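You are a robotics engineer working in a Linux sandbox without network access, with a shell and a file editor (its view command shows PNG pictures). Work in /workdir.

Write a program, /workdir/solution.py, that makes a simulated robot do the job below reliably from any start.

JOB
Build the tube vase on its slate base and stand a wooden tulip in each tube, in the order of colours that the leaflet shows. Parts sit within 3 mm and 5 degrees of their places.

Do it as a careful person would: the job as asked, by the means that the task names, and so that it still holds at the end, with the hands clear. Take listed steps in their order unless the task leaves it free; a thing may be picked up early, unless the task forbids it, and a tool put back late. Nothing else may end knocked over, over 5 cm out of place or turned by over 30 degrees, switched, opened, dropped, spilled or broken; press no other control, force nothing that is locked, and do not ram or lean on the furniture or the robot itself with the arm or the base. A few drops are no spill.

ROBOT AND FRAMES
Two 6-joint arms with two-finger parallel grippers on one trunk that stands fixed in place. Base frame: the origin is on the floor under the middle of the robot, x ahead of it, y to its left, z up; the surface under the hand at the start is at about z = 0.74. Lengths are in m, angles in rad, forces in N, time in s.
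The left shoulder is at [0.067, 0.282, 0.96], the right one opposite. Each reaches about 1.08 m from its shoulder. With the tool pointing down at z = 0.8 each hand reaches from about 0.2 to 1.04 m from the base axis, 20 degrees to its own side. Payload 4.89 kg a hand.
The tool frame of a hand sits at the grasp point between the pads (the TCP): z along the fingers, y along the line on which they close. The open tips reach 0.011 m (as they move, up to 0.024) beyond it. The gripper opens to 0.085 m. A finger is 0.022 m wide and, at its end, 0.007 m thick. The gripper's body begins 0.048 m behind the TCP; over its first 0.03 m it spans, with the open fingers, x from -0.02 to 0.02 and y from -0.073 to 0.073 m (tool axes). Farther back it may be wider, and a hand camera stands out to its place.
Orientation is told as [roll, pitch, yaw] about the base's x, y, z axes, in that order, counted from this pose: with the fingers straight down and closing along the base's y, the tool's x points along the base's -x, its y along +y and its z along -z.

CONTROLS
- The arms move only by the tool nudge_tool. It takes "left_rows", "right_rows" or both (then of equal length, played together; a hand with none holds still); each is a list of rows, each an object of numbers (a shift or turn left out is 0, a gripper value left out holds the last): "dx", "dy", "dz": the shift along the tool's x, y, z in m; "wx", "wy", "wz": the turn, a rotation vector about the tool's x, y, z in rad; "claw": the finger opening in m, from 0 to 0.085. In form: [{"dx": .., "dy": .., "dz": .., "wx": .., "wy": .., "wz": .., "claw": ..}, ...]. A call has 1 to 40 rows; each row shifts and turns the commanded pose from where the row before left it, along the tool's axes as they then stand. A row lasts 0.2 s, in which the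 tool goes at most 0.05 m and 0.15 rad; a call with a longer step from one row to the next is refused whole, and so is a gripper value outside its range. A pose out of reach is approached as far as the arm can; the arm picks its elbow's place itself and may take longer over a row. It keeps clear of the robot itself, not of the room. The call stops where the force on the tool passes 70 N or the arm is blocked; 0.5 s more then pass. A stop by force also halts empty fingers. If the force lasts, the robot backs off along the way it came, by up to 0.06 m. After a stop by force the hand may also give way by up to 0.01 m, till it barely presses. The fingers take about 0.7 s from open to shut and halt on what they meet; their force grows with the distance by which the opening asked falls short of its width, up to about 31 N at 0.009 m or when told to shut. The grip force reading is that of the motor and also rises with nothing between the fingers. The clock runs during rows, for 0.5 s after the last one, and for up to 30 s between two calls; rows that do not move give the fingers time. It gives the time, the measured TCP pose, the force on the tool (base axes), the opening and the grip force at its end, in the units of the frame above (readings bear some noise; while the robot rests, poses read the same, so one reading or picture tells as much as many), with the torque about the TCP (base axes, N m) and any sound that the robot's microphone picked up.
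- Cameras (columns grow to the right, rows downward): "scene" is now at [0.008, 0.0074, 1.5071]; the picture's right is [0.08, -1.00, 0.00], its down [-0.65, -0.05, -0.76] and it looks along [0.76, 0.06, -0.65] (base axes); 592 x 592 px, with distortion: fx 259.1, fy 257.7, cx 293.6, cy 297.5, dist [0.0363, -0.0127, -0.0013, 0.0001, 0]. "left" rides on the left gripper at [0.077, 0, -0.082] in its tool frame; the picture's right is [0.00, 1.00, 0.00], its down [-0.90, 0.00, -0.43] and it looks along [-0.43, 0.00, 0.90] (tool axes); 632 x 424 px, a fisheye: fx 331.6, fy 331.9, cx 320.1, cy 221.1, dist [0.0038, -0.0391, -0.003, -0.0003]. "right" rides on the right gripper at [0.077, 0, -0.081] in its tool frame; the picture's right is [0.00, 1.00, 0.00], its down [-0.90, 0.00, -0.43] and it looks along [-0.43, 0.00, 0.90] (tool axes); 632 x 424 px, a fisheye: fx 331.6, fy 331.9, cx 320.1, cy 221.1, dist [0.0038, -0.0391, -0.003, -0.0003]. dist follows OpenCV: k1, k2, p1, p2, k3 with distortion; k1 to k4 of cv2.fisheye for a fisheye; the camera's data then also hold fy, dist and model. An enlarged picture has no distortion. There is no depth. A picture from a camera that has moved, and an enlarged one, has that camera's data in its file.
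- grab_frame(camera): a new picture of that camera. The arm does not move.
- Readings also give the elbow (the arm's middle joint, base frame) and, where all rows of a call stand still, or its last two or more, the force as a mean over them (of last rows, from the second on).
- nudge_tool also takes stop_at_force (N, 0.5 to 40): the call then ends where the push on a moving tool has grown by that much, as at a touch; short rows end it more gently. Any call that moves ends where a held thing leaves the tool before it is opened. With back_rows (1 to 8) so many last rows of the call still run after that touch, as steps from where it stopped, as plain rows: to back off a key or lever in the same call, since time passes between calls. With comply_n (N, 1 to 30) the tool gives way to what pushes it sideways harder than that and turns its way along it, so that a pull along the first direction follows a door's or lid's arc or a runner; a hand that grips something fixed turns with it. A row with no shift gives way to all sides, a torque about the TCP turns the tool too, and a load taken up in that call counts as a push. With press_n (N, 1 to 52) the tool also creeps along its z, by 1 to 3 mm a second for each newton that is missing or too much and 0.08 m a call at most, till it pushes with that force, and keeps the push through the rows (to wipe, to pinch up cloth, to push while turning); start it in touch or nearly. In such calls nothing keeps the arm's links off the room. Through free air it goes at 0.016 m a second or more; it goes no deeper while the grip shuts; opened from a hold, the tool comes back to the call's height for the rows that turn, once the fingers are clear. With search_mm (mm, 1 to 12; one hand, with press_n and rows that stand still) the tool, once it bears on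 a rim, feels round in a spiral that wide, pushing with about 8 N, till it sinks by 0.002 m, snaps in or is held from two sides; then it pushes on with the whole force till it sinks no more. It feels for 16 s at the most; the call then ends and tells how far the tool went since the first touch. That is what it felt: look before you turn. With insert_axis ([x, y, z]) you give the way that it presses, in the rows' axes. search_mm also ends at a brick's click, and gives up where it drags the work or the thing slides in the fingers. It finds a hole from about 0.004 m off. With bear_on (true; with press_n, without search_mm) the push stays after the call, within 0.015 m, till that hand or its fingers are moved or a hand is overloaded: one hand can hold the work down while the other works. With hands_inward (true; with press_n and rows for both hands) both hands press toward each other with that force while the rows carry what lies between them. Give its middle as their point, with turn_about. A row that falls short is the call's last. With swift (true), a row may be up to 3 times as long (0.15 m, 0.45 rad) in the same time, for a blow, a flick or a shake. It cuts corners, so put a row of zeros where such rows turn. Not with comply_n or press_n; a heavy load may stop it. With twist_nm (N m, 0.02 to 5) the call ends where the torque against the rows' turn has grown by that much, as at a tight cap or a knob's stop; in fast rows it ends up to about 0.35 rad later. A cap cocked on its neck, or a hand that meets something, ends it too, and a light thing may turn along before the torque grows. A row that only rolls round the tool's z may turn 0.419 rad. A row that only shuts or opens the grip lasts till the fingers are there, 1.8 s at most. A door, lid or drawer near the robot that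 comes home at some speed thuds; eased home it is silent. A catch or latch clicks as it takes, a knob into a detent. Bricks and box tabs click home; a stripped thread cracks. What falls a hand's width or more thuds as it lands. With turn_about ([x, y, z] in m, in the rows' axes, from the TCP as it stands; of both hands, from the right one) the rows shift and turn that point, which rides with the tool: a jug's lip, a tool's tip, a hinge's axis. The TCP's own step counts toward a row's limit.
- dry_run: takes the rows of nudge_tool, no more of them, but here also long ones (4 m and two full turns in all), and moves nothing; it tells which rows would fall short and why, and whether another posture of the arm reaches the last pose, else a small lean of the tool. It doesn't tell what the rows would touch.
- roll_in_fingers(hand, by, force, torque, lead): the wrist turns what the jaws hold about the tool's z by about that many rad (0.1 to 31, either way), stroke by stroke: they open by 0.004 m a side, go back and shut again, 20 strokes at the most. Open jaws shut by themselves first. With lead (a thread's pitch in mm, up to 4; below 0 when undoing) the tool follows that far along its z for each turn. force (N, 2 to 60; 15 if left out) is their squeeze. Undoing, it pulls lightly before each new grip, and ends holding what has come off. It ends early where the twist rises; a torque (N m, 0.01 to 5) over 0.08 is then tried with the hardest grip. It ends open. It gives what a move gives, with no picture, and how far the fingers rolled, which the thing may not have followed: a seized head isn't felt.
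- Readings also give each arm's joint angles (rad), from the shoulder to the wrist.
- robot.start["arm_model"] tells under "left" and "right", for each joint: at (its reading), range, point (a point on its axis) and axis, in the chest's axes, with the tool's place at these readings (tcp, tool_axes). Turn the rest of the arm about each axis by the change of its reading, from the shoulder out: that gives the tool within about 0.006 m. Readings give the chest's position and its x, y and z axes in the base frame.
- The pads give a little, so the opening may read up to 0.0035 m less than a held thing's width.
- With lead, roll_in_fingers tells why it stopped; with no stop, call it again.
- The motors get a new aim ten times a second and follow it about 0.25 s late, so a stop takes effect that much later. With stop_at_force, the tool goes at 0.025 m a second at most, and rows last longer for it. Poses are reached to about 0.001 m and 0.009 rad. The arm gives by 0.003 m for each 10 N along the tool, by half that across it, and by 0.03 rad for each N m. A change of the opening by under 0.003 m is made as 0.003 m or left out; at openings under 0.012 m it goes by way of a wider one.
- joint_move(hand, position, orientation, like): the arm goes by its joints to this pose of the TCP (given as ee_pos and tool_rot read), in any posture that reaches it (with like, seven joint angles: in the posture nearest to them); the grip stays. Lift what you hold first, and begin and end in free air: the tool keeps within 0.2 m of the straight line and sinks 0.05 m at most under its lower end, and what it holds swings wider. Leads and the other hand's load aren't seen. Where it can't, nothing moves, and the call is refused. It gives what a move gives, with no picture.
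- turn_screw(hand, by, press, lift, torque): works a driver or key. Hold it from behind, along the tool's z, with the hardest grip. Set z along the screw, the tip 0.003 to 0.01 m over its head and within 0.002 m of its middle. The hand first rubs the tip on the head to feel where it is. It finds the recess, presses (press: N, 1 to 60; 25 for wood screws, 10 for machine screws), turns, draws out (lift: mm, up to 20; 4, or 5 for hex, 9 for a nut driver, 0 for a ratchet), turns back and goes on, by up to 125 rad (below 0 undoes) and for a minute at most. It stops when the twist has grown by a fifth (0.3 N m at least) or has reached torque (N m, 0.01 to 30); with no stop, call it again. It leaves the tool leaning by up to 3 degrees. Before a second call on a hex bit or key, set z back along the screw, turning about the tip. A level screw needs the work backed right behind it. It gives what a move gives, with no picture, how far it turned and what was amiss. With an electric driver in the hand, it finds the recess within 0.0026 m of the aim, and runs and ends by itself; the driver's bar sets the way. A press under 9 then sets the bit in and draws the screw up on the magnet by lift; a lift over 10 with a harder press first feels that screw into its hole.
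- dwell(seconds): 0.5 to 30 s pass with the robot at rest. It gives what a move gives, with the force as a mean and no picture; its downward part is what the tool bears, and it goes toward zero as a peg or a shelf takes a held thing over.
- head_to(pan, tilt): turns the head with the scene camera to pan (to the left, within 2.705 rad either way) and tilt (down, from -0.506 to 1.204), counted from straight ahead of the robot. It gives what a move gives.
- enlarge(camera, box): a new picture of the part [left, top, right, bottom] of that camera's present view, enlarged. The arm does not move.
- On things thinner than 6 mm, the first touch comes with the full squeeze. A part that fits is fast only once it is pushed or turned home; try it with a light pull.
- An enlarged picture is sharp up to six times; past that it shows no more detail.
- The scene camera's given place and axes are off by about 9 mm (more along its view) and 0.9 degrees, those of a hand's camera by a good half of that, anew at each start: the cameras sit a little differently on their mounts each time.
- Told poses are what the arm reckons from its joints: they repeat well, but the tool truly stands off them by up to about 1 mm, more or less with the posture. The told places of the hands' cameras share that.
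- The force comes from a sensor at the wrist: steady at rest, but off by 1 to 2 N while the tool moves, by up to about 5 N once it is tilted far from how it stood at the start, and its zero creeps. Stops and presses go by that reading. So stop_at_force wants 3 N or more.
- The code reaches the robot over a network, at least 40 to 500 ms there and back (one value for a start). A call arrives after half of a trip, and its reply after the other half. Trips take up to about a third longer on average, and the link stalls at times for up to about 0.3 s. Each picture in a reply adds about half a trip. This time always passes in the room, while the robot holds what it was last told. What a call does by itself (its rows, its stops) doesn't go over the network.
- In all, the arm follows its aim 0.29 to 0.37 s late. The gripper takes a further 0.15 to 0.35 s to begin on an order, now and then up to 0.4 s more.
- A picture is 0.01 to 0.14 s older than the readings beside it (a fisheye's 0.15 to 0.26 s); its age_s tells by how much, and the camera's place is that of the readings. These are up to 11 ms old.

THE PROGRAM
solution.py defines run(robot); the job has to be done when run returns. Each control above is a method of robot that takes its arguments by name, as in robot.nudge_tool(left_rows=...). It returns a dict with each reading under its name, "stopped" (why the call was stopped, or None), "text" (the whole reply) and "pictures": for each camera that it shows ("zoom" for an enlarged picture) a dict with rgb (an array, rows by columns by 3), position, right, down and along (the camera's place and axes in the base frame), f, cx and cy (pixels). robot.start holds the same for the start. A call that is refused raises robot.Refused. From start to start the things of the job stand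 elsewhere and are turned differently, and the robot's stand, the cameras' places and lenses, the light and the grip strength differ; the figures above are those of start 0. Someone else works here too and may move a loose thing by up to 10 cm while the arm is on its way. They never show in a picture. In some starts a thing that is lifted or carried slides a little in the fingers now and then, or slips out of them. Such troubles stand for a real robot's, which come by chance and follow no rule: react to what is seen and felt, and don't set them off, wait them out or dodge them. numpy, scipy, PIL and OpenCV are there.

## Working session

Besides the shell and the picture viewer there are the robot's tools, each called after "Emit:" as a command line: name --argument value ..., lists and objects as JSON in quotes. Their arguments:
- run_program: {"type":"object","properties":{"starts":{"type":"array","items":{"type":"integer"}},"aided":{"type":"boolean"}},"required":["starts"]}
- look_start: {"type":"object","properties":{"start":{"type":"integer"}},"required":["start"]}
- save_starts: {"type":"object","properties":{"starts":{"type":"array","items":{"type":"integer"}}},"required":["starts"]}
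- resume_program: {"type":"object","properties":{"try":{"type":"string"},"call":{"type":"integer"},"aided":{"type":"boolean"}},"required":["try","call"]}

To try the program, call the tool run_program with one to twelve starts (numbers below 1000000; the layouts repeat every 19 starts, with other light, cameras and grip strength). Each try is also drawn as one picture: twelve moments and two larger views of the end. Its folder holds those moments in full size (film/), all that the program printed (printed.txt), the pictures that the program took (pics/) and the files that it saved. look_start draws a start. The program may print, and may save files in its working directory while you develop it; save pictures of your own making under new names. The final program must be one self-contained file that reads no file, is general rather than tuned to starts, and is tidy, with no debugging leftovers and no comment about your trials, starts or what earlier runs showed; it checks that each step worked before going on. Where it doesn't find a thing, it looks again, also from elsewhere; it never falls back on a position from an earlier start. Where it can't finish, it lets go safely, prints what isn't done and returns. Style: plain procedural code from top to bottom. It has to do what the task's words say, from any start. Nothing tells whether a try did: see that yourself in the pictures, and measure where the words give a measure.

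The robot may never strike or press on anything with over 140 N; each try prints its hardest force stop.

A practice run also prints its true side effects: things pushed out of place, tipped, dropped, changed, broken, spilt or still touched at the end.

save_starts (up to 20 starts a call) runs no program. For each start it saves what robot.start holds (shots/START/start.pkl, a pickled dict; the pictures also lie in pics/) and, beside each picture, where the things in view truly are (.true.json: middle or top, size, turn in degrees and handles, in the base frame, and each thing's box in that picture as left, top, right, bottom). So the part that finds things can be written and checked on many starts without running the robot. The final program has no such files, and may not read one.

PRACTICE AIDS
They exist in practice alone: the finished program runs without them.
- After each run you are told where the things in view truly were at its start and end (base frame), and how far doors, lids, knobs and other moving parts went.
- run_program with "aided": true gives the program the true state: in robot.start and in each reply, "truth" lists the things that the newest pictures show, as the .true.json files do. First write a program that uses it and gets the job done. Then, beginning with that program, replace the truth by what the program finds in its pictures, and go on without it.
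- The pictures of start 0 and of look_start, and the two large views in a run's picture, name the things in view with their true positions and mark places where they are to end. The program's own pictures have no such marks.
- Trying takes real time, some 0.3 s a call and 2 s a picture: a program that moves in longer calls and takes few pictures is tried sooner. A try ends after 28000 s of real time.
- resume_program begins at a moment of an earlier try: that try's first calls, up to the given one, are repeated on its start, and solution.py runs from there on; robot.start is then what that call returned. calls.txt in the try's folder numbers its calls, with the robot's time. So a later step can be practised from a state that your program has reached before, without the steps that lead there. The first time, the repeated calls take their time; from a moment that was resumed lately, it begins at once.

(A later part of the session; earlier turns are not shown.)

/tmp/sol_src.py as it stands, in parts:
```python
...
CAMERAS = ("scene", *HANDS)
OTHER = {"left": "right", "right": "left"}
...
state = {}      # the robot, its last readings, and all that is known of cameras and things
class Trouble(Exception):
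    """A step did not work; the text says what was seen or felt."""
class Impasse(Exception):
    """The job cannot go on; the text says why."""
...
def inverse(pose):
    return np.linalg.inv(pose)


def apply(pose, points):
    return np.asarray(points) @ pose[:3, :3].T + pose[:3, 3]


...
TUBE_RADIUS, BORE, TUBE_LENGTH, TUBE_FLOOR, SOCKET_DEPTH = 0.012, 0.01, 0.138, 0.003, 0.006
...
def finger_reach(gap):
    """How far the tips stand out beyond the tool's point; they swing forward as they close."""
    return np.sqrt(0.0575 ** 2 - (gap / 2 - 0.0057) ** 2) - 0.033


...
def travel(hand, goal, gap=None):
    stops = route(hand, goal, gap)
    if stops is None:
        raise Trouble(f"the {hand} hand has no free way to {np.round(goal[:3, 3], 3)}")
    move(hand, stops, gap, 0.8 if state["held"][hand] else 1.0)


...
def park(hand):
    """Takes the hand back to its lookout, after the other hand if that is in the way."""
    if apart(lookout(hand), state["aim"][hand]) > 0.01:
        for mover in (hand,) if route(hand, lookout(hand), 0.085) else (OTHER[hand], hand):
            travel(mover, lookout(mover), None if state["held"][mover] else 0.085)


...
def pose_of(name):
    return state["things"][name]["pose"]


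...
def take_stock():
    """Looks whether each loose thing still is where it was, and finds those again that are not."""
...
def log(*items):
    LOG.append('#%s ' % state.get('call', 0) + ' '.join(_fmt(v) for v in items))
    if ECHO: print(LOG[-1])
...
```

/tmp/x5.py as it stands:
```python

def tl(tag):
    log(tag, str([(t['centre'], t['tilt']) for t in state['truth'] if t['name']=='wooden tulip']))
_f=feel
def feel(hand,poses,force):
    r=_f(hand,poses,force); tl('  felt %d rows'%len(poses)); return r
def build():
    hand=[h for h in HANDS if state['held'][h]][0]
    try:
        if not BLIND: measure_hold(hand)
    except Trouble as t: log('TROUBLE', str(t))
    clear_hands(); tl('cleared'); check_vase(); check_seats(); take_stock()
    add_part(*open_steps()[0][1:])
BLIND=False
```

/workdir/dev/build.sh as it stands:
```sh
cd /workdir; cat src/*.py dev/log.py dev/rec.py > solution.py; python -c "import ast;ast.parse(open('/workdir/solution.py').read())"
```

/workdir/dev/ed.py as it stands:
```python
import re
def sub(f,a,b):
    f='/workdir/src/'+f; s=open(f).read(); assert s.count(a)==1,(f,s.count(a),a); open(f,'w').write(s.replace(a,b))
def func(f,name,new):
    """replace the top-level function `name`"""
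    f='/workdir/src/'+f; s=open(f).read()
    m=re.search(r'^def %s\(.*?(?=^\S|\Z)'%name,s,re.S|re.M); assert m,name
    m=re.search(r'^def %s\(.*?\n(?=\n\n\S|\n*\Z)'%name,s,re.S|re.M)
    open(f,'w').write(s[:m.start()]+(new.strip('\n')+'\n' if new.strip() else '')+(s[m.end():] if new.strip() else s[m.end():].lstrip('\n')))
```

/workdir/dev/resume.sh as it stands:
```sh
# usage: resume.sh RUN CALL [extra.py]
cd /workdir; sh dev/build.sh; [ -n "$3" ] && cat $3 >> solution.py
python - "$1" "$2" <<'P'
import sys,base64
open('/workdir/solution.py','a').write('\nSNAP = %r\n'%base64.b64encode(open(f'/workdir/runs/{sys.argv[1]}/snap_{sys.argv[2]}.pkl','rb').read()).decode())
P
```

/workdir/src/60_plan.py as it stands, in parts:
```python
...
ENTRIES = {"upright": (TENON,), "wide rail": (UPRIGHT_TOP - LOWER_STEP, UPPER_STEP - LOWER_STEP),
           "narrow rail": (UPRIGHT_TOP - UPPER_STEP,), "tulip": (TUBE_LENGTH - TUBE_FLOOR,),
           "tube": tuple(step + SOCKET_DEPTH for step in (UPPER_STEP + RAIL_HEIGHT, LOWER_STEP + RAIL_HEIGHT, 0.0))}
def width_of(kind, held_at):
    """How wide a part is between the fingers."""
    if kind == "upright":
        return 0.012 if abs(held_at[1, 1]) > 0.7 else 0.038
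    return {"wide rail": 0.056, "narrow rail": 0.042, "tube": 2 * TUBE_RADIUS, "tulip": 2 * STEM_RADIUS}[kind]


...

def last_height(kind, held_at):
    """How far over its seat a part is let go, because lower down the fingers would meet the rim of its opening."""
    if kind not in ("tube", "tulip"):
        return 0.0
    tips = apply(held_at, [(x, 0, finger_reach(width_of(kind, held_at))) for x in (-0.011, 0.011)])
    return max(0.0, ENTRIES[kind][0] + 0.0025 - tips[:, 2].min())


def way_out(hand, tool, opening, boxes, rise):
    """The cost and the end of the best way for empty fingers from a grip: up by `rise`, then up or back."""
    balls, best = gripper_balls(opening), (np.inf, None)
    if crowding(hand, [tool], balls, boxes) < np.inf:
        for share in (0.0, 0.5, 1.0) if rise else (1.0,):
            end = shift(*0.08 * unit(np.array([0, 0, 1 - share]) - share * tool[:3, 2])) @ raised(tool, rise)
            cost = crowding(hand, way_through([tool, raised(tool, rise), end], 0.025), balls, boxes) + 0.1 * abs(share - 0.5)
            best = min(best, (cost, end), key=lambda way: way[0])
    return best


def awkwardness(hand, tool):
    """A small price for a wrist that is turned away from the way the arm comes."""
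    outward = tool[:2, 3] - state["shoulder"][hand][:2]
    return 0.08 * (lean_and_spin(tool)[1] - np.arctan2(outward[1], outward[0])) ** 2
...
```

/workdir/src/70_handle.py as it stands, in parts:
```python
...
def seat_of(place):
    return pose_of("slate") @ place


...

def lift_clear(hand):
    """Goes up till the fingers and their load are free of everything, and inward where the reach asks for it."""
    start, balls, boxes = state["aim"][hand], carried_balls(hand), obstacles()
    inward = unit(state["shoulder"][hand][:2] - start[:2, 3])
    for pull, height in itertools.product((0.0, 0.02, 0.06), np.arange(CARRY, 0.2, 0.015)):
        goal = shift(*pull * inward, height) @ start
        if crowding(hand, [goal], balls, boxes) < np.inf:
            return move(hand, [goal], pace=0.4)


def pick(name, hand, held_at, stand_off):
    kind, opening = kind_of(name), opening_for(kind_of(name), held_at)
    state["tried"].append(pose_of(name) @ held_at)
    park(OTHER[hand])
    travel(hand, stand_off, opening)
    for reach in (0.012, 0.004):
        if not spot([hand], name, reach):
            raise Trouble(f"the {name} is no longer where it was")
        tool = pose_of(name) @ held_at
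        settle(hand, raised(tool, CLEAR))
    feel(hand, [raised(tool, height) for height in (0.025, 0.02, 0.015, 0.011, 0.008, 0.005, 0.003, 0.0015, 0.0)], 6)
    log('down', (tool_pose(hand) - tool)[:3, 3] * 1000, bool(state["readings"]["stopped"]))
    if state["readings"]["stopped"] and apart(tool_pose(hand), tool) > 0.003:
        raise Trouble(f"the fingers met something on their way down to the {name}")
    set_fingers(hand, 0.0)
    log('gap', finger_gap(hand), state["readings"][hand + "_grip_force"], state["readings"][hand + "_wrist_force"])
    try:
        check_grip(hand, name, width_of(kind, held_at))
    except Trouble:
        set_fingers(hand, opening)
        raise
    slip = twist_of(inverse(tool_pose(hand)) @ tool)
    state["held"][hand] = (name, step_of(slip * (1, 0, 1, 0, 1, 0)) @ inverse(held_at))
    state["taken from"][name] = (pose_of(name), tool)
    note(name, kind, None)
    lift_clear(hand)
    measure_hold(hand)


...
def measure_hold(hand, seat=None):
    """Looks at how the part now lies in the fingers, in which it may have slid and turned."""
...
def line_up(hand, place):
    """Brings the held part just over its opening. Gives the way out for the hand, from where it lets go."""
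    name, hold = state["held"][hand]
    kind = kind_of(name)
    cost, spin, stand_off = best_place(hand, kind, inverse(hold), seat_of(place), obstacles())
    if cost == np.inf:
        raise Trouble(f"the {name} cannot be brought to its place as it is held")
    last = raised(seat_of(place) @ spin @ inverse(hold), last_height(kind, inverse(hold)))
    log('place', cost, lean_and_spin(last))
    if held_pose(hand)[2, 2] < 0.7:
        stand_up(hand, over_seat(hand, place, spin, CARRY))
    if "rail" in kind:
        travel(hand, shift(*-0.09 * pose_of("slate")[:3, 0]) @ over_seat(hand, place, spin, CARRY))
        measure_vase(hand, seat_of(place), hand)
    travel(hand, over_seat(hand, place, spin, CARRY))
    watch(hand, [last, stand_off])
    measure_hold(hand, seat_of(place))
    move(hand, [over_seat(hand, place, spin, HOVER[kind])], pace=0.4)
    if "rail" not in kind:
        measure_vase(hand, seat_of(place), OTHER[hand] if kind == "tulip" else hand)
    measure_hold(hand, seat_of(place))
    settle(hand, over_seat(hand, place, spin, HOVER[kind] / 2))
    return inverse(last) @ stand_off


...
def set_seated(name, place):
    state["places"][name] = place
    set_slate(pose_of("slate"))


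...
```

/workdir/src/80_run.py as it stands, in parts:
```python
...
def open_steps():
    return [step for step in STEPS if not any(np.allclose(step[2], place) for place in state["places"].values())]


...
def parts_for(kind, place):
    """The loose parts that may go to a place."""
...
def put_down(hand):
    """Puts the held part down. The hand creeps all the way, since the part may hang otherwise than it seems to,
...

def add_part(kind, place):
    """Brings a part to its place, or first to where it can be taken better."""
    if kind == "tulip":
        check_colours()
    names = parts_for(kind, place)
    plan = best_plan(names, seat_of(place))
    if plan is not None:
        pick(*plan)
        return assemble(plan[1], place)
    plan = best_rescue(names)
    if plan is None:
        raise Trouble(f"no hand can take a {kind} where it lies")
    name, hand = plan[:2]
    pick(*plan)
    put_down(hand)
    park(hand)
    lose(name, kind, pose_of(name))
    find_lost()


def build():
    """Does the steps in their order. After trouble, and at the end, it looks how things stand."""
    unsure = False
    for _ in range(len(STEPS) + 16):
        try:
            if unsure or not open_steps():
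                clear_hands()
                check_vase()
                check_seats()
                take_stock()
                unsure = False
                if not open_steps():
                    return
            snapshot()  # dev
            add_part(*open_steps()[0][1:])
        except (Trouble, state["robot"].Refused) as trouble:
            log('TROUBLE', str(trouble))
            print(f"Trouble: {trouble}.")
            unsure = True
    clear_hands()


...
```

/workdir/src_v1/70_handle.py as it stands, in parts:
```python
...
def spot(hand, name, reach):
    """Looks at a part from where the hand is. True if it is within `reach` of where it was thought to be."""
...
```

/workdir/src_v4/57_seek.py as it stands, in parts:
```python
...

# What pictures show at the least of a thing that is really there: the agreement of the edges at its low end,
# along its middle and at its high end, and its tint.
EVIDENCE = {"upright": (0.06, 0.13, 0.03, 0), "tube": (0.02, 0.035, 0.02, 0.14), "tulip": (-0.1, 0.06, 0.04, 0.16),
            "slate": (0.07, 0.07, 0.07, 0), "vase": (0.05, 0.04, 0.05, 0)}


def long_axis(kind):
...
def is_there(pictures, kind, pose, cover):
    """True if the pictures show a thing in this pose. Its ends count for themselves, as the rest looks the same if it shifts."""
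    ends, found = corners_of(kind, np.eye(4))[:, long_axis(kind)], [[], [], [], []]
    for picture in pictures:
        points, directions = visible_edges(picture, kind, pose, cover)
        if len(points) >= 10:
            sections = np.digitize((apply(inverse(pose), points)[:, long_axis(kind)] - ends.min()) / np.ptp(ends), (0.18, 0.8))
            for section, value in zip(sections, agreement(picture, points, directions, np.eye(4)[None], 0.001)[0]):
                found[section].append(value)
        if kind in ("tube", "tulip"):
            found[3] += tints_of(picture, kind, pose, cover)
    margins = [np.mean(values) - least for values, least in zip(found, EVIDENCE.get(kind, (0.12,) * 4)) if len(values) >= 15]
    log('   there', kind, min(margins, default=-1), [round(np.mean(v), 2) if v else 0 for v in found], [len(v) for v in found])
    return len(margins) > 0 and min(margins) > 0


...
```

```bash
cd /workdir; cat > /tmp/st.py <<'E'
import re,glob,numpy as np
for f in sorted(glob.glob('/workdir/runs/0[123]*/log.txt')):
    L=open(f).read().split('\n'); out=[]
    for i,l in enumerate(L):
        m=re.match(r'#(\d+) hold (.+?) \[([^\]]*)\]',l)
        if m:
            v=[float(x) for x in m.group(3).split()]
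            if 'tulip' not in m.group(2) and (np.linalg.norm(v[:3])>4.5 or abs(v[4])>90): out.append('%s %s x%.0f z%.0f r%.0f'%(m.group(1),m.group(2),v[0],v[2],v[4]))
        if 'left the tool' in l and 'TROUBLE' in l: out.append('LEFT'+l.split()[0])
    if out: print(f.split('/')[-2],'; '.join(out[:10]))
E
python /tmp/st.py; grep -n "TUBE_LENGTH =\|UPPER_STEP\b.*=\|SOCKET_DEPTH.*=\|RAIL_HEIGHT.*=" src/20_shapes.py | head
```

```text
010_start0 81 second upright x-13 z10 r-140
010_start21 192 tube 4 x10 z10 r-4; 221 tube 5 x10 z10 r1; 250 tube 2 x8 z-9 r3; 278 tube 3 x10 z9 r-4; 308 tube 1 x8 z13 r-1
011_start38 78 second upright 2 x10 z-28 r228; 81 second upright 2 x-11 z20 r-138; 84 second upright 2 x-7 z2 r-74
011_start39 83 second upright 2 x-4 z4 r-25; 89 second upright 3 x7 z-6 r75; 101 second upright 2 x-12 z-9 r-260
011_start41 78 second upright 2 x5 z-24 r-290
012_start0 113 first upright x1 z-6 r-14; 118 first upright x-1 z-6 r-14; LEFT#286
018_start0 189 narrow rail x1 z-6 r9
018_start39 196 wide rail x-4 z5 r-298; 204 wide rail x-2 z-4 r-148; 221 wide rail x-3 z0 r-300
019_start0 LEFT#235; LEFT#389; LEFT#498
022_start102 205 narrow rail x1 z-5 r7
022_start105 91 second upright x3 z-25 r16; LEFT#276; LEFT#635
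023_start109 350 tube 2 x5 z-3 r7; 354 tube 2 x-5 z4 r-9
023_start114 252 tube 1 x-0 z-25 r-18; 256 tube 1 x2 z25 r24; LEFT#892
023_start116 82 second upright x-1 z-5 r-14; LEFT#271
037_start133 LEFT#351
037_start136 326 tube 5 x-1 z-19 r-5; LEFT#331
037_start138 LEFT#313
11:SLATE_HEIGHT, RAIL_HEIGHT, BLOCK_HEIGHT = 0.024, 0.012, 0.032
12:TENON, LOWER_STEP, UPPER_STEP, UPRIGHT_TOP = 0.013, 0.036, 0.096, 0.114
13:TUBE_RADIUS, BORE, TUBE_LENGTH, TUBE_FLOOR, SOCKET_DEPTH = 0.012, 0.01, 0.138, 0.003, 0.006
```

```bash
cd /workdir; for p in 010_start0:132 012_start0:286 019_start0:235 019_start0:389 019_start0:498 022_start105:276 022_start105:635 023_start114:892 023_start116:271; do r=${p%:*}; n=${p#*:}; echo == $r $n; grep -n "#$n t=" runs/$r/log.txt | head -1| cut -d: -f1 | while read k; do sed -n "$((k-14)),$((k))p" runs/$r/log.txt | grep "hold\|gap\|#$n" | tail -3| cut -c1-110; done; done; grep -h Trouble runs/024*/printed.txt | cut -c1-140; grep -h "fingers are" runs/0[123]*/log.txt | cut -c1-100 | head -30
```

```text
== 010_start0 132
#109 hold first upright [-0.0044 1.012 0.1923 2.667 1.079 -0.7244] 0.9442 E(-0.2 1.0 0.7 tilt 0) E(-0.2 1.9 0.
#131 gap 0.0561 30.5 [0.1 0.4 -0.1]
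   #132 t=215 stopped in row 4 (left hand): the held thing left the tool; the commanded pose is now the measur
== 012_start0 286
#268 hold tube 4 [0.208 -0.0437 0.1358 -0.1133 13.52 0.0001] 0.7553 [0.3845 0.3343] E(-0.1 2.2 1.2 tilt 0) E(-
#285 gap 0.024 30.6 [0.4 -0.7 -0.7]
   #286 t=498 stopped in row 5 (right hand): the held thing left the tool; the commanded pose is now the measu
== 019_start0 235
#214 hold narrow rail [-0.3001 -0.1329 -0.0361 -1.591 -9.337 0.9008] [0.8822 0.7672] E(0.6 1.3 0.4 tilt 0) E(0
#234 gap 0.0235 30.9 [0.5 -1.1 -0.8]
   #235 t=386 stopped in row 5 (right hand): the held thing left the tool; the commanded pose is now the measu
== 019_start0 389
#369 hold tube 3 [0.4206 -0.3069 0.1271 0.1048 14.8 -0.0044] [0.4943 0.4343] E(-0.6 1.9 1.6 tilt 0) E(-0.5 1.4
#388 gap 0.0235 30.8 [0.9 -0.9 -1.2]
   #389 t=590 stopped in row 5 (right hand): the held thing left the tool; the commanded pose is now the measu
== 019_start0 498
#478 hold tube 1 [0.6053 0.0871 -0.5735 0.1665 23.94 -0.0051] [0.4519 0.4025] E(0.9 1.9 2.0 tilt 1) E(0.5 1.1 
#497 gap 0.024 30.6 [1 -0.8 -0.7]
   #498 t=736 stopped in row 5 (right hand): the held thing left the tool; the commanded pose is now the measu
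== 022_start105 276
#256 hold tube 4 [1.058 0.0004 -0.0326 0.0232 9.402 -0.0004] [0.3923 0.3563] E(1.9 1.2 1.7 tilt 1) E(2.2 1.6 1
#275 gap 0.0236 31.7 [-0.1 0.2 1]
   #276 t=461 stopped in row 5 (right hand): the held thing left the tool; the commanded pose is now the measu
== 022_start105 635
#630 gap 0.0079 32.3 [0.2 0.1 0.4]
#634 hold tulip 1 [2.893 0.7941 -0.4596 0.0144 -11.15 0.5839] [0.9018 0.7842] E(-0.7 0.6 0.3 tilt 90) E(2.2 1.
   #635 t=1019 heard: thud | stopped in row 8 (left hand): the held thing left the tool; the commanded pose is
== 023_start114 892
#884 hold tulip 4 [0.6988 -0.0055 1.945 -0.0785 -1.864 0.0007] [0.4095 0.3561] E(-1.3 1.3 0.1 tilt 0) E(-0.6 1
#887 far hold [0.7407 0.2315 0.8893 -2.854 -8.158 0.09] [-1 -0 0.05 0.17 0.04 0.01 0.01 0.04 -0.01] E(-0.4 1.2
   #892 t=1638 heard: thud, thud | stopped in row 37 (left hand): the held thing left the tool; the commanded 
== 023_start116 271
#251 hold tube 3 [0.3296 0.1748 0.0889 -0.1294 7.925 -0.005] [0.4031 0.3505] E(0.4 0.9 1.2 tilt 0) E(0.2 0.9 1
#270 gap 0.0236 23.9 [-2.5 -3.2 -0.9]
   #271 t=510 stopped in row 5 (right hand): the held thing left the tool; the commanded pose is now the measu
Trouble: the tulip 4 does not lie in the fingers as it should.
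Trouble: the tulip 1 is no longer where it was.
Trouble: the wide rail is no longer where it was.
    raise Trouble(f"the fingers are {1000 * gap:.0f} mm apart, and the {name} is {1000 * width:.0f} 
<run_path>.Trouble: the fingers are 18 mm apart, and the tulip 5 is 8 mm across
#413 TROUBLE the fingers are 15 mm apart, and the tulip 4 is 10 mm across E(69.6 -7.2 -26.1 tilt 9)
#569 TROUBLE the fingers are 15 mm apart, and the tulip 1 is 11 mm across E(86.6 -21.7 1.0 tilt 4)
#744 TROUBLE the fingers are 0 mm apart, and the tulip 3 is 7 mm across
```

```bash
cd /workdir; cp -r src src_v5; cat > /tmp/e.py <<'E'
from ed import *
sub('57_seek.py','''# What pictures show at the least of a thing that is really there: the agreement of the edges at its low end,
# along its middle and at its high end, and its tint.
EVIDENCE = {"upright": (0.06, 0.13, 0.03, 0), "tube": (0.02, 0.035, 0.02, 0.14), "tulip": (-0.1, 0.06, 0.04, 0.16),
            "slate": (0.07, 0.07, 0.07, 0), "vase": (0.05, 0.04, 0.05, 0)}
''','''# What pictures show at the least of a thing that is really there: the agreement of the edges at its low end,
# along its middle and at its high end, and its tint. Any one set will do; glare can take a tube's tint away.
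EVIDENCE = {"upright": [(0.06, 0.13, 0.03, 0)], "wide rail": [(0.12, 0.12, 0.12, 0)], "narrow rail": [(0.12, 0.12, 0.12, 0)],
            "tube": [(0.02, 0.025, 0.02, 0.14), (0.05, 0.1, 0.1, -9)], "tulip": [(-0.1, 0.06, 0.04, 0.16), (-0.1, 0.02, 0.15, 0.6)],
            "slate": [(0.07, 0.07, 0.07, 0)], "vase": [(0.05, 0.04, 0.05, 0), (-9, 0.15, 0.15, 0), (0.15, 0.15, -9, 0)]}
''')
sub('57_seek.py','''    margins = [np.mean(values) - least for values, least in zip(found, EVIDENCE.get(kind, (0.12,) * 4)) if len(values) >= 15]
    log('   there', kind, min(margins, default=-1), [round(np.mean(v), 2) if v else 0 for v in found], [len(v) for v in found])
    return len(margins) > 0 and min(margins) > 0
''','''    margin = max(min((np.mean(values) - least for values, least in zip(found, needs) if len(values) >= 15), default=-1)
                 for needs in EVIDENCE[kind])
    log('   there', kind, margin, [round(np.mean(v), 2) if v else 0 for v in found], [len(v) for v in found])
    return 0 < margin < 1
''')
sub('70_handle.py','''        if not spot([hand], name, reach):
''','''        if not (spot([hand], name, reach) or spot(CAMERAS, name, reach)):
''')
sub('70_handle.py','''    lift_clear(hand)
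    measure_hold(hand)

''','''    lift_clear(hand)
    measure_hold(hand)
    if kind == "tube" and lowest_tip(kind, inverse(state["held"][hand][1])) > TUBE_LENGTH - 0.009:
        put_down(hand)
        raise Trouble(f"the {name} had slid down to the very tips of the fingers")

''')
sub('70_handle.py','''    if "rail" in kind:
        travel(hand, shift''','''    if "rail" in kind:
        park(OTHER[hand])
        travel(hand, shift''')
func('60_plan.py','last_height','''
def lowest_tip(kind, held_at):
    """How far down along a part the finger tips reach."""
    return apply(held_at, [(x, 0, finger_reach(width_of(kind, held_at))) for x in (-0.011, 0.011)])[:, 2].min()


def last_height(kind, held_at):
    """How far over its seat a part is let go, because lower down the fingers would meet the rim of its opening."""
    return max(0.0, ENTRIES[kind][0] + 0.0025 - lowest_tip(kind, held_at)) if kind in ("tube", "tulip") else 0.0
''')
sub('60_plan.py','''    return best




def best_rescue''','''    return best


def best_rescue''')
sub('80_run.py','''def add_part(kind, place):''','''def note_seated():
    """Counts the parts as seated that have been found down on a seat of theirs."""
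    for _, kind, place in open_steps():
        room = 0.008 if kind == "tulip" else 0.004
        for name in parts_for(kind, place):
            off = inverse(seat_of(place)) @ pose_of(name)
            if abs(off[2, 3]) < room and np.hypot(*off[:2, 3]) < 2 * room and off[2, 2] > 0.99:
                log('found seated', name)
                set_seated(name, place)


def add_part(kind, place):''')
sub('80_run.py','''                take_stock()
                unsure = False''','''                take_stock()
                note_seated()
                unsure = False''')
E
cd dev; PYTHONPATH=. python /tmp/e.py; cd ..; grep -n "is_there(" src/*.py | cut -c1-150; sh dev/resume.sh 037_start136 504; ls runs/037_start136/snap* | tr '\n' ' '
```

```text
src/55_finders.py:108:        if share > 0.3 and is_there(pictures, "tulip", pose, ()):
src/57_seek.py:27:def is_there(pictures, kind, pose, cover):
src/57_seek.py:152:    return pose if score > 0.1 and is_there(pictures, kind, pose, all_but()) else None
src/58_stock.py:47:    if not (is_there(pictures, kind, pose, cover) or kind == "vase" and is_there(pictures, name, pose, all_but(name))):
src/70_handle.py:100:    if not is_there(pictures, "vase", pose, cover):
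src/70_handle.py:133:    if is_there(pictures, kind, pose, all_but()):
src/70_handle.py:153:    seen = is_there(pictures, kind, pose, cover)
src/70_handle.py:260:    seated = abs(off[2, 3]) < (0.008 if kind == "tulip" else 0.004) and is_there(pictures, kind, pose, cover)
runs/037_start136/snap_1037.pkl runs/037_start136/snap_106.pkl runs/037_start136/snap_1075.pkl runs/037_start136/snap_1113.pkl runs/037_start136/snap_1151.pkl runs/037_start136/snap_1189.pkl runs/037_start136/snap_1227.pkl runs/037_start136/snap_1265.pkl runs/037_start136/snap_149.pkl runs/037_start136/snap_188.pkl runs/037_start136/snap_227.pkl runs/037_start136/snap_268.pkl runs/037_start136/snap_308.pkl runs/037_start136/snap_425.pkl runs/037_start136/snap_464.pkl runs/037_start136/snap_504.pkl runs/037_start136/snap_543.pkl runs/037_start136/snap_581.pkl runs/037_start136/snap_619.pkl runs/037_start136/snap_657.pkl runs/037_start136/snap_68.pkl runs/037_start136/snap_695.pkl runs/037_start136/snap_733.pkl runs/037_start136/snap_771.pkl runs/037_start136/snap_809.pkl runs/037_start136/snap_847.pkl runs/037_start136/snap_885.pkl runs/037_start136/snap_923.pkl runs/037_start136/snap_961.pkl runs/037_start136/snap_999.pkl 
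```

```bash
cd /workdir; cat > /tmp/e.py <<'E'
from ed import *
sub('57_seek.py','''EVIDENCE = {"upright": [(0.06, 0.13, 0.03, 0)], "wide rail": [(0.12, 0.12, 0.12, 0)], "narrow rail": [(0.12, 0.12, 0.12, 0)],
            "tube": [(0.02, 0.025, 0.02, 0.14), (0.05, 0.1, 0.1, -9)], "tulip": [(-0.1, 0.06, 0.04, 0.16), (-0.1, 0.02, 0.15, 0.6)],
            "slate": [(0.07, 0.07, 0.07, 0)], "vase": [(0.05, 0.04, 0.05, 0), (-9, 0.15, 0.15, 0), (0.15, 0.15, -9, 0)]}
''','''EVIDENCE = {"slate": [(0.07, 0.07, 0.07)], "vase": [(0.05, 0.04, 0.05), (None, 0.15, 0.15), (0.15, 0.15, None)],
            "upright": [(0.06, 0.13, 0.03)], "wide rail": [(0.12, 0.12, 0.12)], "narrow rail": [(0.12, 0.12, 0.12)],
            "tube": [(0.02, 0.025, 0.02, 0.14), (0.05, 0.1, 0.1, None)],
            "tulip": [(-0.1, 0.06, 0.04, 0.16), (-0.1, 0.02, 0.15, 0.6)]}
''')
sub('57_seek.py','''    margin = max(min((np.mean(values) - least for values, least in zip(found, needs) if len(values) >= 15), default=-1)
                 for needs in EVIDENCE[kind])
    log('   there', kind, margin, [round(np.mean(v), 2) if v else 0 for v in found], [len(v) for v in found])
    return 0 < margin < 1
''','''    margins = [[np.mean(values) - least for values, least in zip(found, needs) if least is not None and len(values) >= 15]
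               for needs in EVIDENCE[kind]]
    log('   there', kind, max(min(m, default=-1) for m in margins), [round(np.mean(v), 2) if v else 0 for v in found], [len(v) for v in found])
    return any(min(some, default=0) > 0 for some in margins)
''')
E
cd dev; PYTHONPATH=. python /tmp/e.py; cd ..; sh dev/resume.sh 037_start136 504
```

```text
(no output)
```

Emit:
resume_program --try "037_start136" --call 504 --aided true

```text
start 136: the program ran to its end; ended at 1474 s after 332 calls; force stops 0; side effects: none; picture: runs/038_start136/film.png
truly, at the start (base frame, m): slate base middle [0.788, -0.017, 0.752], turned -85.0 degrees; oak upright middle [0.728, -0.266, 0.822], turned -91.0 degrees; oak upright middle [0.726, -0.346, 0.822], turned -91.0 degrees; wide rail middle [0.558, -0.104, 0.746], turned 92.0 degrees; narrow rail middle [0.681, -0.034, 0.746], turned -88.0 degrees; glass tube middle [0.933, -0.082, 0.809], turned -27.0 degrees; wooden tulip middle [0.72, 0.306, 0.77], turned -87.0 degrees; glass tube middle [0.903, -0.285, 0.809], turned -123.0 degrees; wooden tulip middle [0.726, 0.206, 0.77], turned -87.0 degrees; glass tube middle [0.633, -0.253, 0.809], turned -132.0 degrees; wooden tulip middle [0.715, 0.406, 0.77], turned -87.0 degrees; glass tube middle [0.613, -0.306, 0.809], turned 97.0 degrees; wooden tulip middle [0.723, 0.256, 0.77], turned -87.0 degrees; glass tube middle [0.893, -0.438, 0.809], turned -54.0 degrees; wooden tulip middle [0.717, 0.356, 0.77], turned -87.0 degrees; tulip rest middle [0.718, 0.307, 0.756], turned -87.0 degrees
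truly, at the end (base frame, m): slate base middle [0.788, -0.017, 0.752], turned -85.0 degrees; oak upright middle [0.799, -0.15, 0.814], turned -85.0 degrees; oak upright middle [0.776, 0.116, 0.814], turned -85.0 degrees; wide rail middle [0.788, -0.016, 0.806], turned 95.0 degrees; narrow rail middle [0.788, -0.016, 0.866], turned -85.0 degrees; glass tube middle [0.791, -0.064, 0.827], turned 23.0 degrees; wooden tulip middle [0.775, 0.079, 0.886], turned -47.0 degrees; glass tube middle [0.784, 0.031, 0.827], turned -73.0 degrees; wooden tulip middle [0.787, 0.035, 0.887], turned -46.0 degrees; glass tube middle [0.795, -0.112, 0.827], turned 171.0 degrees; wooden tulip middle [0.79, -0.013, 0.886], turned -105.0 degrees; glass tube middle [0.787, -0.017, 0.827], turned 177.0 degrees; wooden tulip middle [0.787, -0.063, 0.886], turned -95.0 degrees; glass tube middle [0.779, 0.079, 0.827], turned 8.0 degrees; wooden tulip middle [0.798, -0.109, 0.886], turned -74.0 degrees; dipping dish middle [0.676, -0.516, 0.756], turned 180.0 degrees
Trouble: the tulip 4 does not lie in the fingers as it should.
```

```bash
cd /workdir; grep -v "there\|side" runs/038_start136/log.txt | head -28 | cut -c1-170; grep -n "TROUBLE" -B3 -A12 runs/038_start136/log.txt | grep -v there | cut -c1-190
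```

```text
#1 snapshot
#1 plan 1.072 (tube 5 right) ([0.5738 0.3478 0] -1.026)
#4 spot tube 5 [0.5444 0.4639 0.0029 0 -0.0009 1.76] E(0.7 0.0 -0.1 tilt 90)
#9 spot tube 5 [0.2066 0.299 0.006 0 -0.0023 -0.73] E(1.1 -0.0 -0.1 tilt 90)
#14 down [0.1551 -0.1307 -0.3828] False
#15 gap 0.024 25.7 [-0.3 0.6 1.1]
#19 hold tube 5 [-0.5694 -0.0757 -1.389 0.0264 9.287 3.833] [0.7451 0.6479] E(1.1 -0.1 -0.1 tilt 90) E(0.5 0.3 -0.9 tilt 90)
#19 place 0.5733 ([0.8263 -0.3843 0] 1.131)
#24 hold tube 5 [-1.183 0.4491 1.37 -1.238 -12.11 0.0035] [0.6304 0.5482] E(0.1 0.9 -0.9 tilt 1) E(-0.4 0.7 0.5 tilt 1)
#25 watch 1.254 [0.7555 0.0612 0.9997] ([-0.7833 -0.6216 0] -5.895e-17)
#28 hold tube 5 [0.6882 -0.2902 0.162 -2.153 1.272 -0.0353] [0.354 0.3078] E(-0.3 1.0 0.6 tilt 0) E(0.3 1.4 0.8 tilt 0)
#31 vase [-0.6438 0.5394 0.001 0.014 -0.0439 -0.71] E(-0.5 1.9 0.1 tilt 0)
#33 hold tube 5 [-0.5949 0.4104 -0.0188 -0.4773 -4.722 0.0177] [0.4464 0.3882] E(0.3 0.6 1.1 tilt 0) E(-0.2 0.5 1.1 tilt 0)
   #39 t=952 stopped in row 11 (right hand): force
#39 lowered [-0.5508 -0.6374] [0.1273 0.6884 6.61] [-1.3 -1 1.4] True
#41 hold tube 5 [0.8124 -0.2614 0.0038 0.2986 17.53 -0.0183] [0.4655 0.4048] E(0.4 1.0 1.1 tilt 0) E(0.5 0.6 1.1 tilt 0)
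#41 misfit 1.455 0.6149 0.0114
#46 seated tube 5 [-0.4451 -1.545 0.0418] 0.3742 E(0.3 0.2 0.2 tilt 0)
#46 snapshot
#46 colours [0 0 0 0 0]
#46 plan 0.9233 (tulip 2 left) ([-0.0106 0.2199 0] 0.04814)
#49 spot tulip 2 [-1.402 -0.7719 0.0061 -0 -0.0015 4.146] E(0.1 1.8 -2.2 tilt 90)
#54 spot tulip 2 [0.2035 -0.1368 0.003 -0 -0.0007 -3.698] E(0.3 1.6 -2.2 tilt 90)
#59 down [0.2525 0.2277 -0.088] False
#60 gap 0.0075 25.7 [-1 -2 0]
#64 hold tulip 2 [-0.6264 0.8448 3.334 -0.0179 -2.274 0.6318] [1.317 1.154] E(0.6 -0.4 -2.2 tilt 90) E(-0.1 0.4 1.1 tilt 90)
#64 place 0.5497 ([0.1138 -1.34 0] 0.08411)
#68 hold tulip 2 [1.506 0.1792 1.334 0.1543 2.717 -0.002] [0.801 0.6965] E(-1.5 1.0 -0.7 tilt 0) E(-0.0 1.3 0.6 tilt 0)
169-#239 far hold [43 -0.4198 8.103 2.031 1467 -1.836] [-1 0.03 0.07 0.05 0.03 0.06 0.08 0.07 0.07 0.35] E(-0.4 0.3 0.7 tilt 84)
171:#239 TROUBLE the tulip 4 does not lie in the fingers as it should
172-#243 rests [-2.2 -2 -1.9 -1.7]
173-#243 plan 0.9102 (tulip 4 left) ([-0.0272 0.519 0] 0.05243)
174-#243 put down tulip 4 ((False [0.7204 0.3075 0.7674] [0.9986 0.0524 0.0011] ([0.0501 -0.9522 0] 0.05248) ([-0.0115 0.2194 0] 0.05254)))
175-#246 touch [0.1796 -0.6923 -2.684] [1.3 -1.7 1]
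176-   #248 t=1358 stopped in row 10 (left hand): force
177-#248 put [-0.5359 -1.261 10.88] [-0.9 -0.4 1.4]
178-#251 astray 0.005345 0.0111
179-#254 spot slate [-0.5994 -0.4269 0.1178 0.0121 -0.0138 1.34] E(-1.1 1.0 0.3 tilt 0)
181-#257 seated tulip 1 [2.551 2.098 0.503] 1.291 E(-0.6 1.7 -0.7 tilt 2)
183-#260 seated tulip 3 [5.829 -0.7351 1.428] 2.319 E(2.1 1.8 1.1 tilt 4)
```

View /workdir/runs/038_start136/film.png

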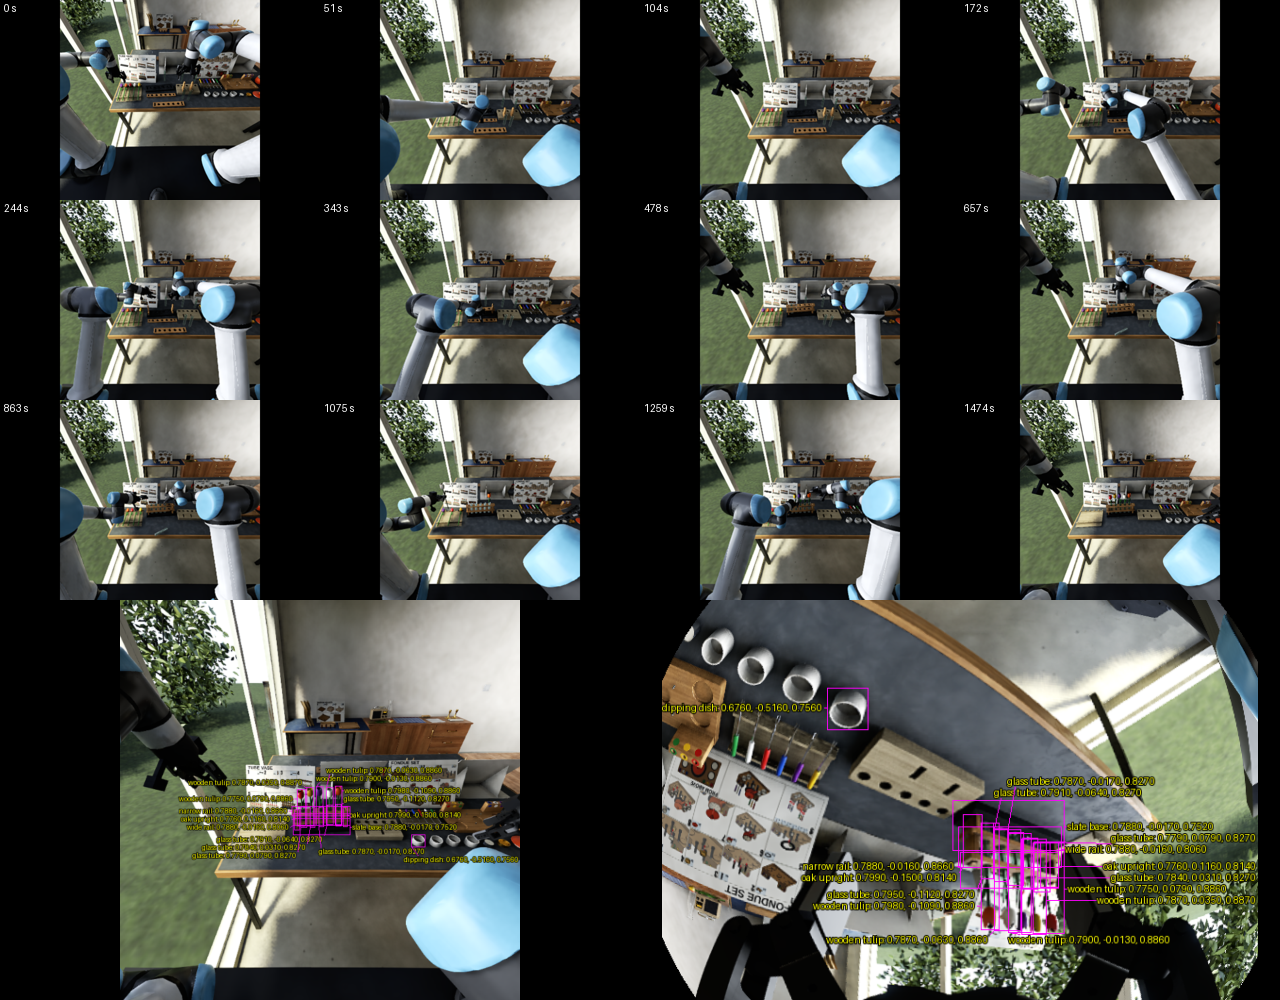

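```bash
cd /workdir; cat dev/craft.py; sed -n 320,328p runs/037_start136/calls.txt | cut -c1-140; ls dev/x*.py; cat dev/x5.py
```

```text
# craft.py RUN CALL: a snapshot with the part in the hand, as at that call (numbering of the run's own log)
import sys,re,glob,pickle,numpy as np
from load import *
m=module(); run,call=sys.argv[1],int(sys.argv[2])
d=f'/workdir/runs/{run}'; rec=pickle.load(open(d+'/rec.pkl','rb'))
n=max(k for k in (int(f.split('_')[-1][:-4]) for f in glob.glob(d+'/snap_*.pkl') if 'x' not in f.split('/')[-1]) if k<=call)
m.state.update(pickle.load(open(f'{d}/snap_{n}.pkl','rb')))
for l in open(d+'/log.txt'):
    k=re.match(r'#(\d+) (plan|gap) (.*)',l)
    if k and n<=int(k[1])<=call:
        if k[2]=='plan' and int(k[1])==n: name,hand=re.search(r'\((.*?) (left|right)\)',k[3]).groups()
        if k[2]=='gap': g=int(k[1])
m.state['readings']=rec[g][2]; tool=m.tool_pose(hand); pose=m.pose_of(name)
m.state['held'][hand]=(name,m.inverse(tool)@pose); m.state['taken from'][name]=(pose,tool); m.note(name,m.kind_of(name),None)
m.state['readings']=[r for _,_,r in rec[:call+1] if 'left_ee_pos' in r][-1]
m.state['aim']={h:m.tool_pose(h) for h in m.HANDS}
pickle.dump({k:v for k,v in m.state.items() if k!='readings'},open(f'{d}/snap_x{call}.pkl','wb')); print(name,hand,g,m.state['held'][hand][1].round(3))
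320 547.1 s nudge_tool
321 549.8 s nudge_tool
322 551.8 s nudge_tool
323 553.7 s nudge_tool
324 553.9 s enlarge
325 554.4 s enlarge
326 554.8 s enlarge
327 560.9 s nudge_tool
328 564.9 s nudge_tool
dev/x1.py
dev/x2.py
dev/x3.py
dev/x4.py
dev/x5.py

_add_part = add_part
def add_part(kind, place):
    global add_part
    add_part = _add_part
    name = "tulip 3"
    _, hand, at, _ = best_plan([name], seat_of(place))
    state["aim"] = {h: tool_pose(h) for h in HANDS}
    state["held"][hand] = (name, inverse(at)); state["taken from"][name] = (pose_of(name), pose_of(name) @ at); note(name, kind, None)
    measure_hold(hand, seat_of(place))
_open_steps = open_steps
def open_steps():
    return _open_steps()[:-1] if len(_open_steps()) > 1 else [] if state.get('call', 0) > 20 and 'x' in state else _open_steps()
open_steps = _open_steps
_fit = fit
def fit(hand, place):
    raise Impasse("test over")
```

```bash
cd /workdir/dev; python craft.py 037_start136 323; cat > x6.py <<'E'

_add_part = add_part
_n = [0]
def add_part(kind, place):
    _n[0] += 1
    if _n[0] == 1:
        hand = "right"; name = state["held"][hand][0]
        measure_hold(hand)
        log('tip', TUBE_LENGTH - lowest_tip(kind, inverse(state["held"][hand][1])))
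        if kind == "tube" and lowest_tip(kind, inverse(state["held"][hand][1])) > TUBE_LENGTH - 0.009:
            put_down(hand)
            raise Trouble(f"the {name} had slid down to the very tips of the fingers")
    if kind == "tulip":
        raise Impasse("test over")
    _add_part(kind, place)
E
cd ..; sh dev/resume.sh 037_start136 x323 dev/x6.py
```

```text
tube 5 right 322 [[-0.388 -0.661 -0.643  0.084]
 [-0.863  0.505  0.002 -0.   ]
 [ 0.323  0.556 -0.766  0.115]
 [ 0.     0.     0.     1.   ]]
```

Emit:
resume_program --try "037_start136" --call 323 --aided true

```text
start 136: the program ran to its end; ended at 805 s after 162 calls; force stops 0; side effects: none; picture: runs/039_start136/film.png
truly, at the start (base frame, m): slate base middle [0.788, -0.017, 0.752], turned -85.0 degrees; oak upright middle [0.728, -0.266, 0.822], turned -91.0 degrees; oak upright middle [0.726, -0.346, 0.822], turned -91.0 degrees; wide rail middle [0.558, -0.104, 0.746], turned 92.0 degrees; narrow rail middle [0.681, -0.034, 0.746], turned -88.0 degrees; glass tube middle [0.933, -0.082, 0.809], turned -27.0 degrees; wooden tulip middle [0.72, 0.306, 0.77], turned -87.0 degrees; glass tube middle [0.903, -0.285, 0.809], turned -123.0 degrees; wooden tulip middle [0.726, 0.206, 0.77], turned -87.0 degrees; glass tube middle [0.633, -0.253, 0.809], turned -132.0 degrees; wooden tulip middle [0.715, 0.406, 0.77], turned -87.0 degrees; glass tube middle [0.613, -0.306, 0.809], turned 97.0 degrees; wooden tulip middle [0.723, 0.256, 0.77], turned -87.0 degrees; glass tube middle [0.893, -0.438, 0.809], turned -54.0 degrees; wooden tulip middle [0.717, 0.356, 0.77], turned -87.0 degrees; tulip rest middle [0.718, 0.307, 0.756], turned -87.0 degrees
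truly, at the end (base frame, m): slate base middle [0.788, -0.017, 0.752], turned -85.0 degrees; oak upright middle [0.799, -0.151, 0.814], turned -85.0 degrees; oak upright middle [0.776, 0.116, 0.814], turned -85.0 degrees; wide rail middle [0.788, -0.017, 0.806], turned 95.0 degrees; narrow rail middle [0.788, -0.017, 0.866], turned -85.0 degrees; glass tube middle [0.795, -0.112, 0.827], turned 23.0 degrees; wooden tulip middle [0.72, 0.306, 0.77], turned -87.0 degrees; glass tube middle [0.784, 0.031, 0.827], turned -73.0 degrees; wooden tulip middle [0.726, 0.206, 0.77], turned -87.0 degrees; glass tube middle [0.788, -0.017, 0.827], turned -115.0 degrees; wooden tulip middle [0.715, 0.406, 0.77], turned -87.0 degrees; glass tube middle [0.792, -0.064, 0.827], turned -168.0 degrees; wooden tulip middle [0.723, 0.256, 0.77], turned -87.0 degrees; glass tube middle [0.779, 0.079, 0.827], turned 8.0 degrees; wooden tulip middle [0.717, 0.356, 0.77], turned -87.0 degrees; tube block middle [0.758, -0.327, 0.756], turned -91.0 degrees
Trouble: the tube 5 had slid down to the very tips of the fingers.
Stopped: test over.
Not done: the first tulip from the right, the second tulip from the right, the third tulip from the right, the fourth tulip from the right, the fifth tulip from the right.
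```

```bash
cd /workdir; grep -v "there\|side\|spot t" runs/039_start136/log.txt | head -24 | cut -c1-170; sh dev/build.sh
```

```text
#1 snapshot
#4 hold tube 5 [-0.6675 0.2047 -18.88 -2.748 -6.252 -0.0285] [0.2575 0.4815] E(0.1 0.8 20.0 tilt 1) E(-0.1 0.6 1.1 tilt 1)
#4 tip 0.002541
#4 rests [-3 0.6 0.6 0.6 0.6 0.6 0.7 0.7 0.8 1.4 1.4 2.8]
#4 plan 0.5148 (tube 5 right) ([0.6062 -0.35 0] 1.047)
#4 put down tube 5 ((False [0.6332 -0.2522 0.8087] [0 0 1] ([0.5994 -0.3454 0] 1.04) ([0.5994 -0.3454 0] 1.04)))
   #6 t=565 stopped in row 19 (right hand): force
#6 touch [0.1092 0.115 0.9705] [-1.3 -0.6 0.5]
#6 put [0.1092 0.115 0.9705] [-1.3 -0.6 0.5]
#8 TROUBLE the tube 5 had slid down to the very tips of the fingers
#14 spot slate [-0.3643 -0.1027 0.4382 -0.0559 -0.0002 0.5476] E(-0.5 0.7 0.1 tilt 0)
#17 seated tube 3 [0.1552 0.0135 0.5563] 0.3013 E(-0.3 0.9 0.7 tilt 0)
#20 seated tube 2 [-0.2854 0.3874 0.5373] 0.2882 E(0.3 0.7 0.7 tilt 0)
#44 snapshot
#44 plan 0.5149 (tube 5 right) ([0.6062 -0.35 0] 1.047)
#55 down [-0.4892 -0.3737 -0.0696] False
#56 gap 0.0232 25.5 [-1.4 -0.9 -0.1]
#60 hold tube 5 [-1.697 0.3725 1.389 -1.837 -1.663 -0.0039] [0.5311 0.4618] E(0.9 2.0 -0.2 tilt 0) E(-0.1 0.7 1.2 tilt 0)
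#60 place 0.514 ([0.6332 -0.2947 0] 1.132)
#61 watch 1.42 [0.6299 0.1431 1.062] ([-0.2955 -0.9553 0] 1.261e-17)
#64 hold tube 5 [-0.2755 0.1141 0.1143 -1.78 -2.335 0.0007] [0.3301 0.2871] E(-0.4 -0.2 1.4 tilt 1) E(-0.5 -0.3 1.5 tilt 1)
#67 vase [0.4533 0.5325 -0.0051 -0.0098 0.0416 -0.0206] E(-0.1 1.3 0.1 tilt 0)
#69 hold tube 5 [0.4708 0.097 0.2546 -0.3735 2.377 -0.0002] [0.3086 0.2684] E(-0.1 -0.0 1.5 tilt 1) E(-0.0 0.3 1.7 tilt 1)
   #75 t=651 stopped in row 11 (right hand): force
```

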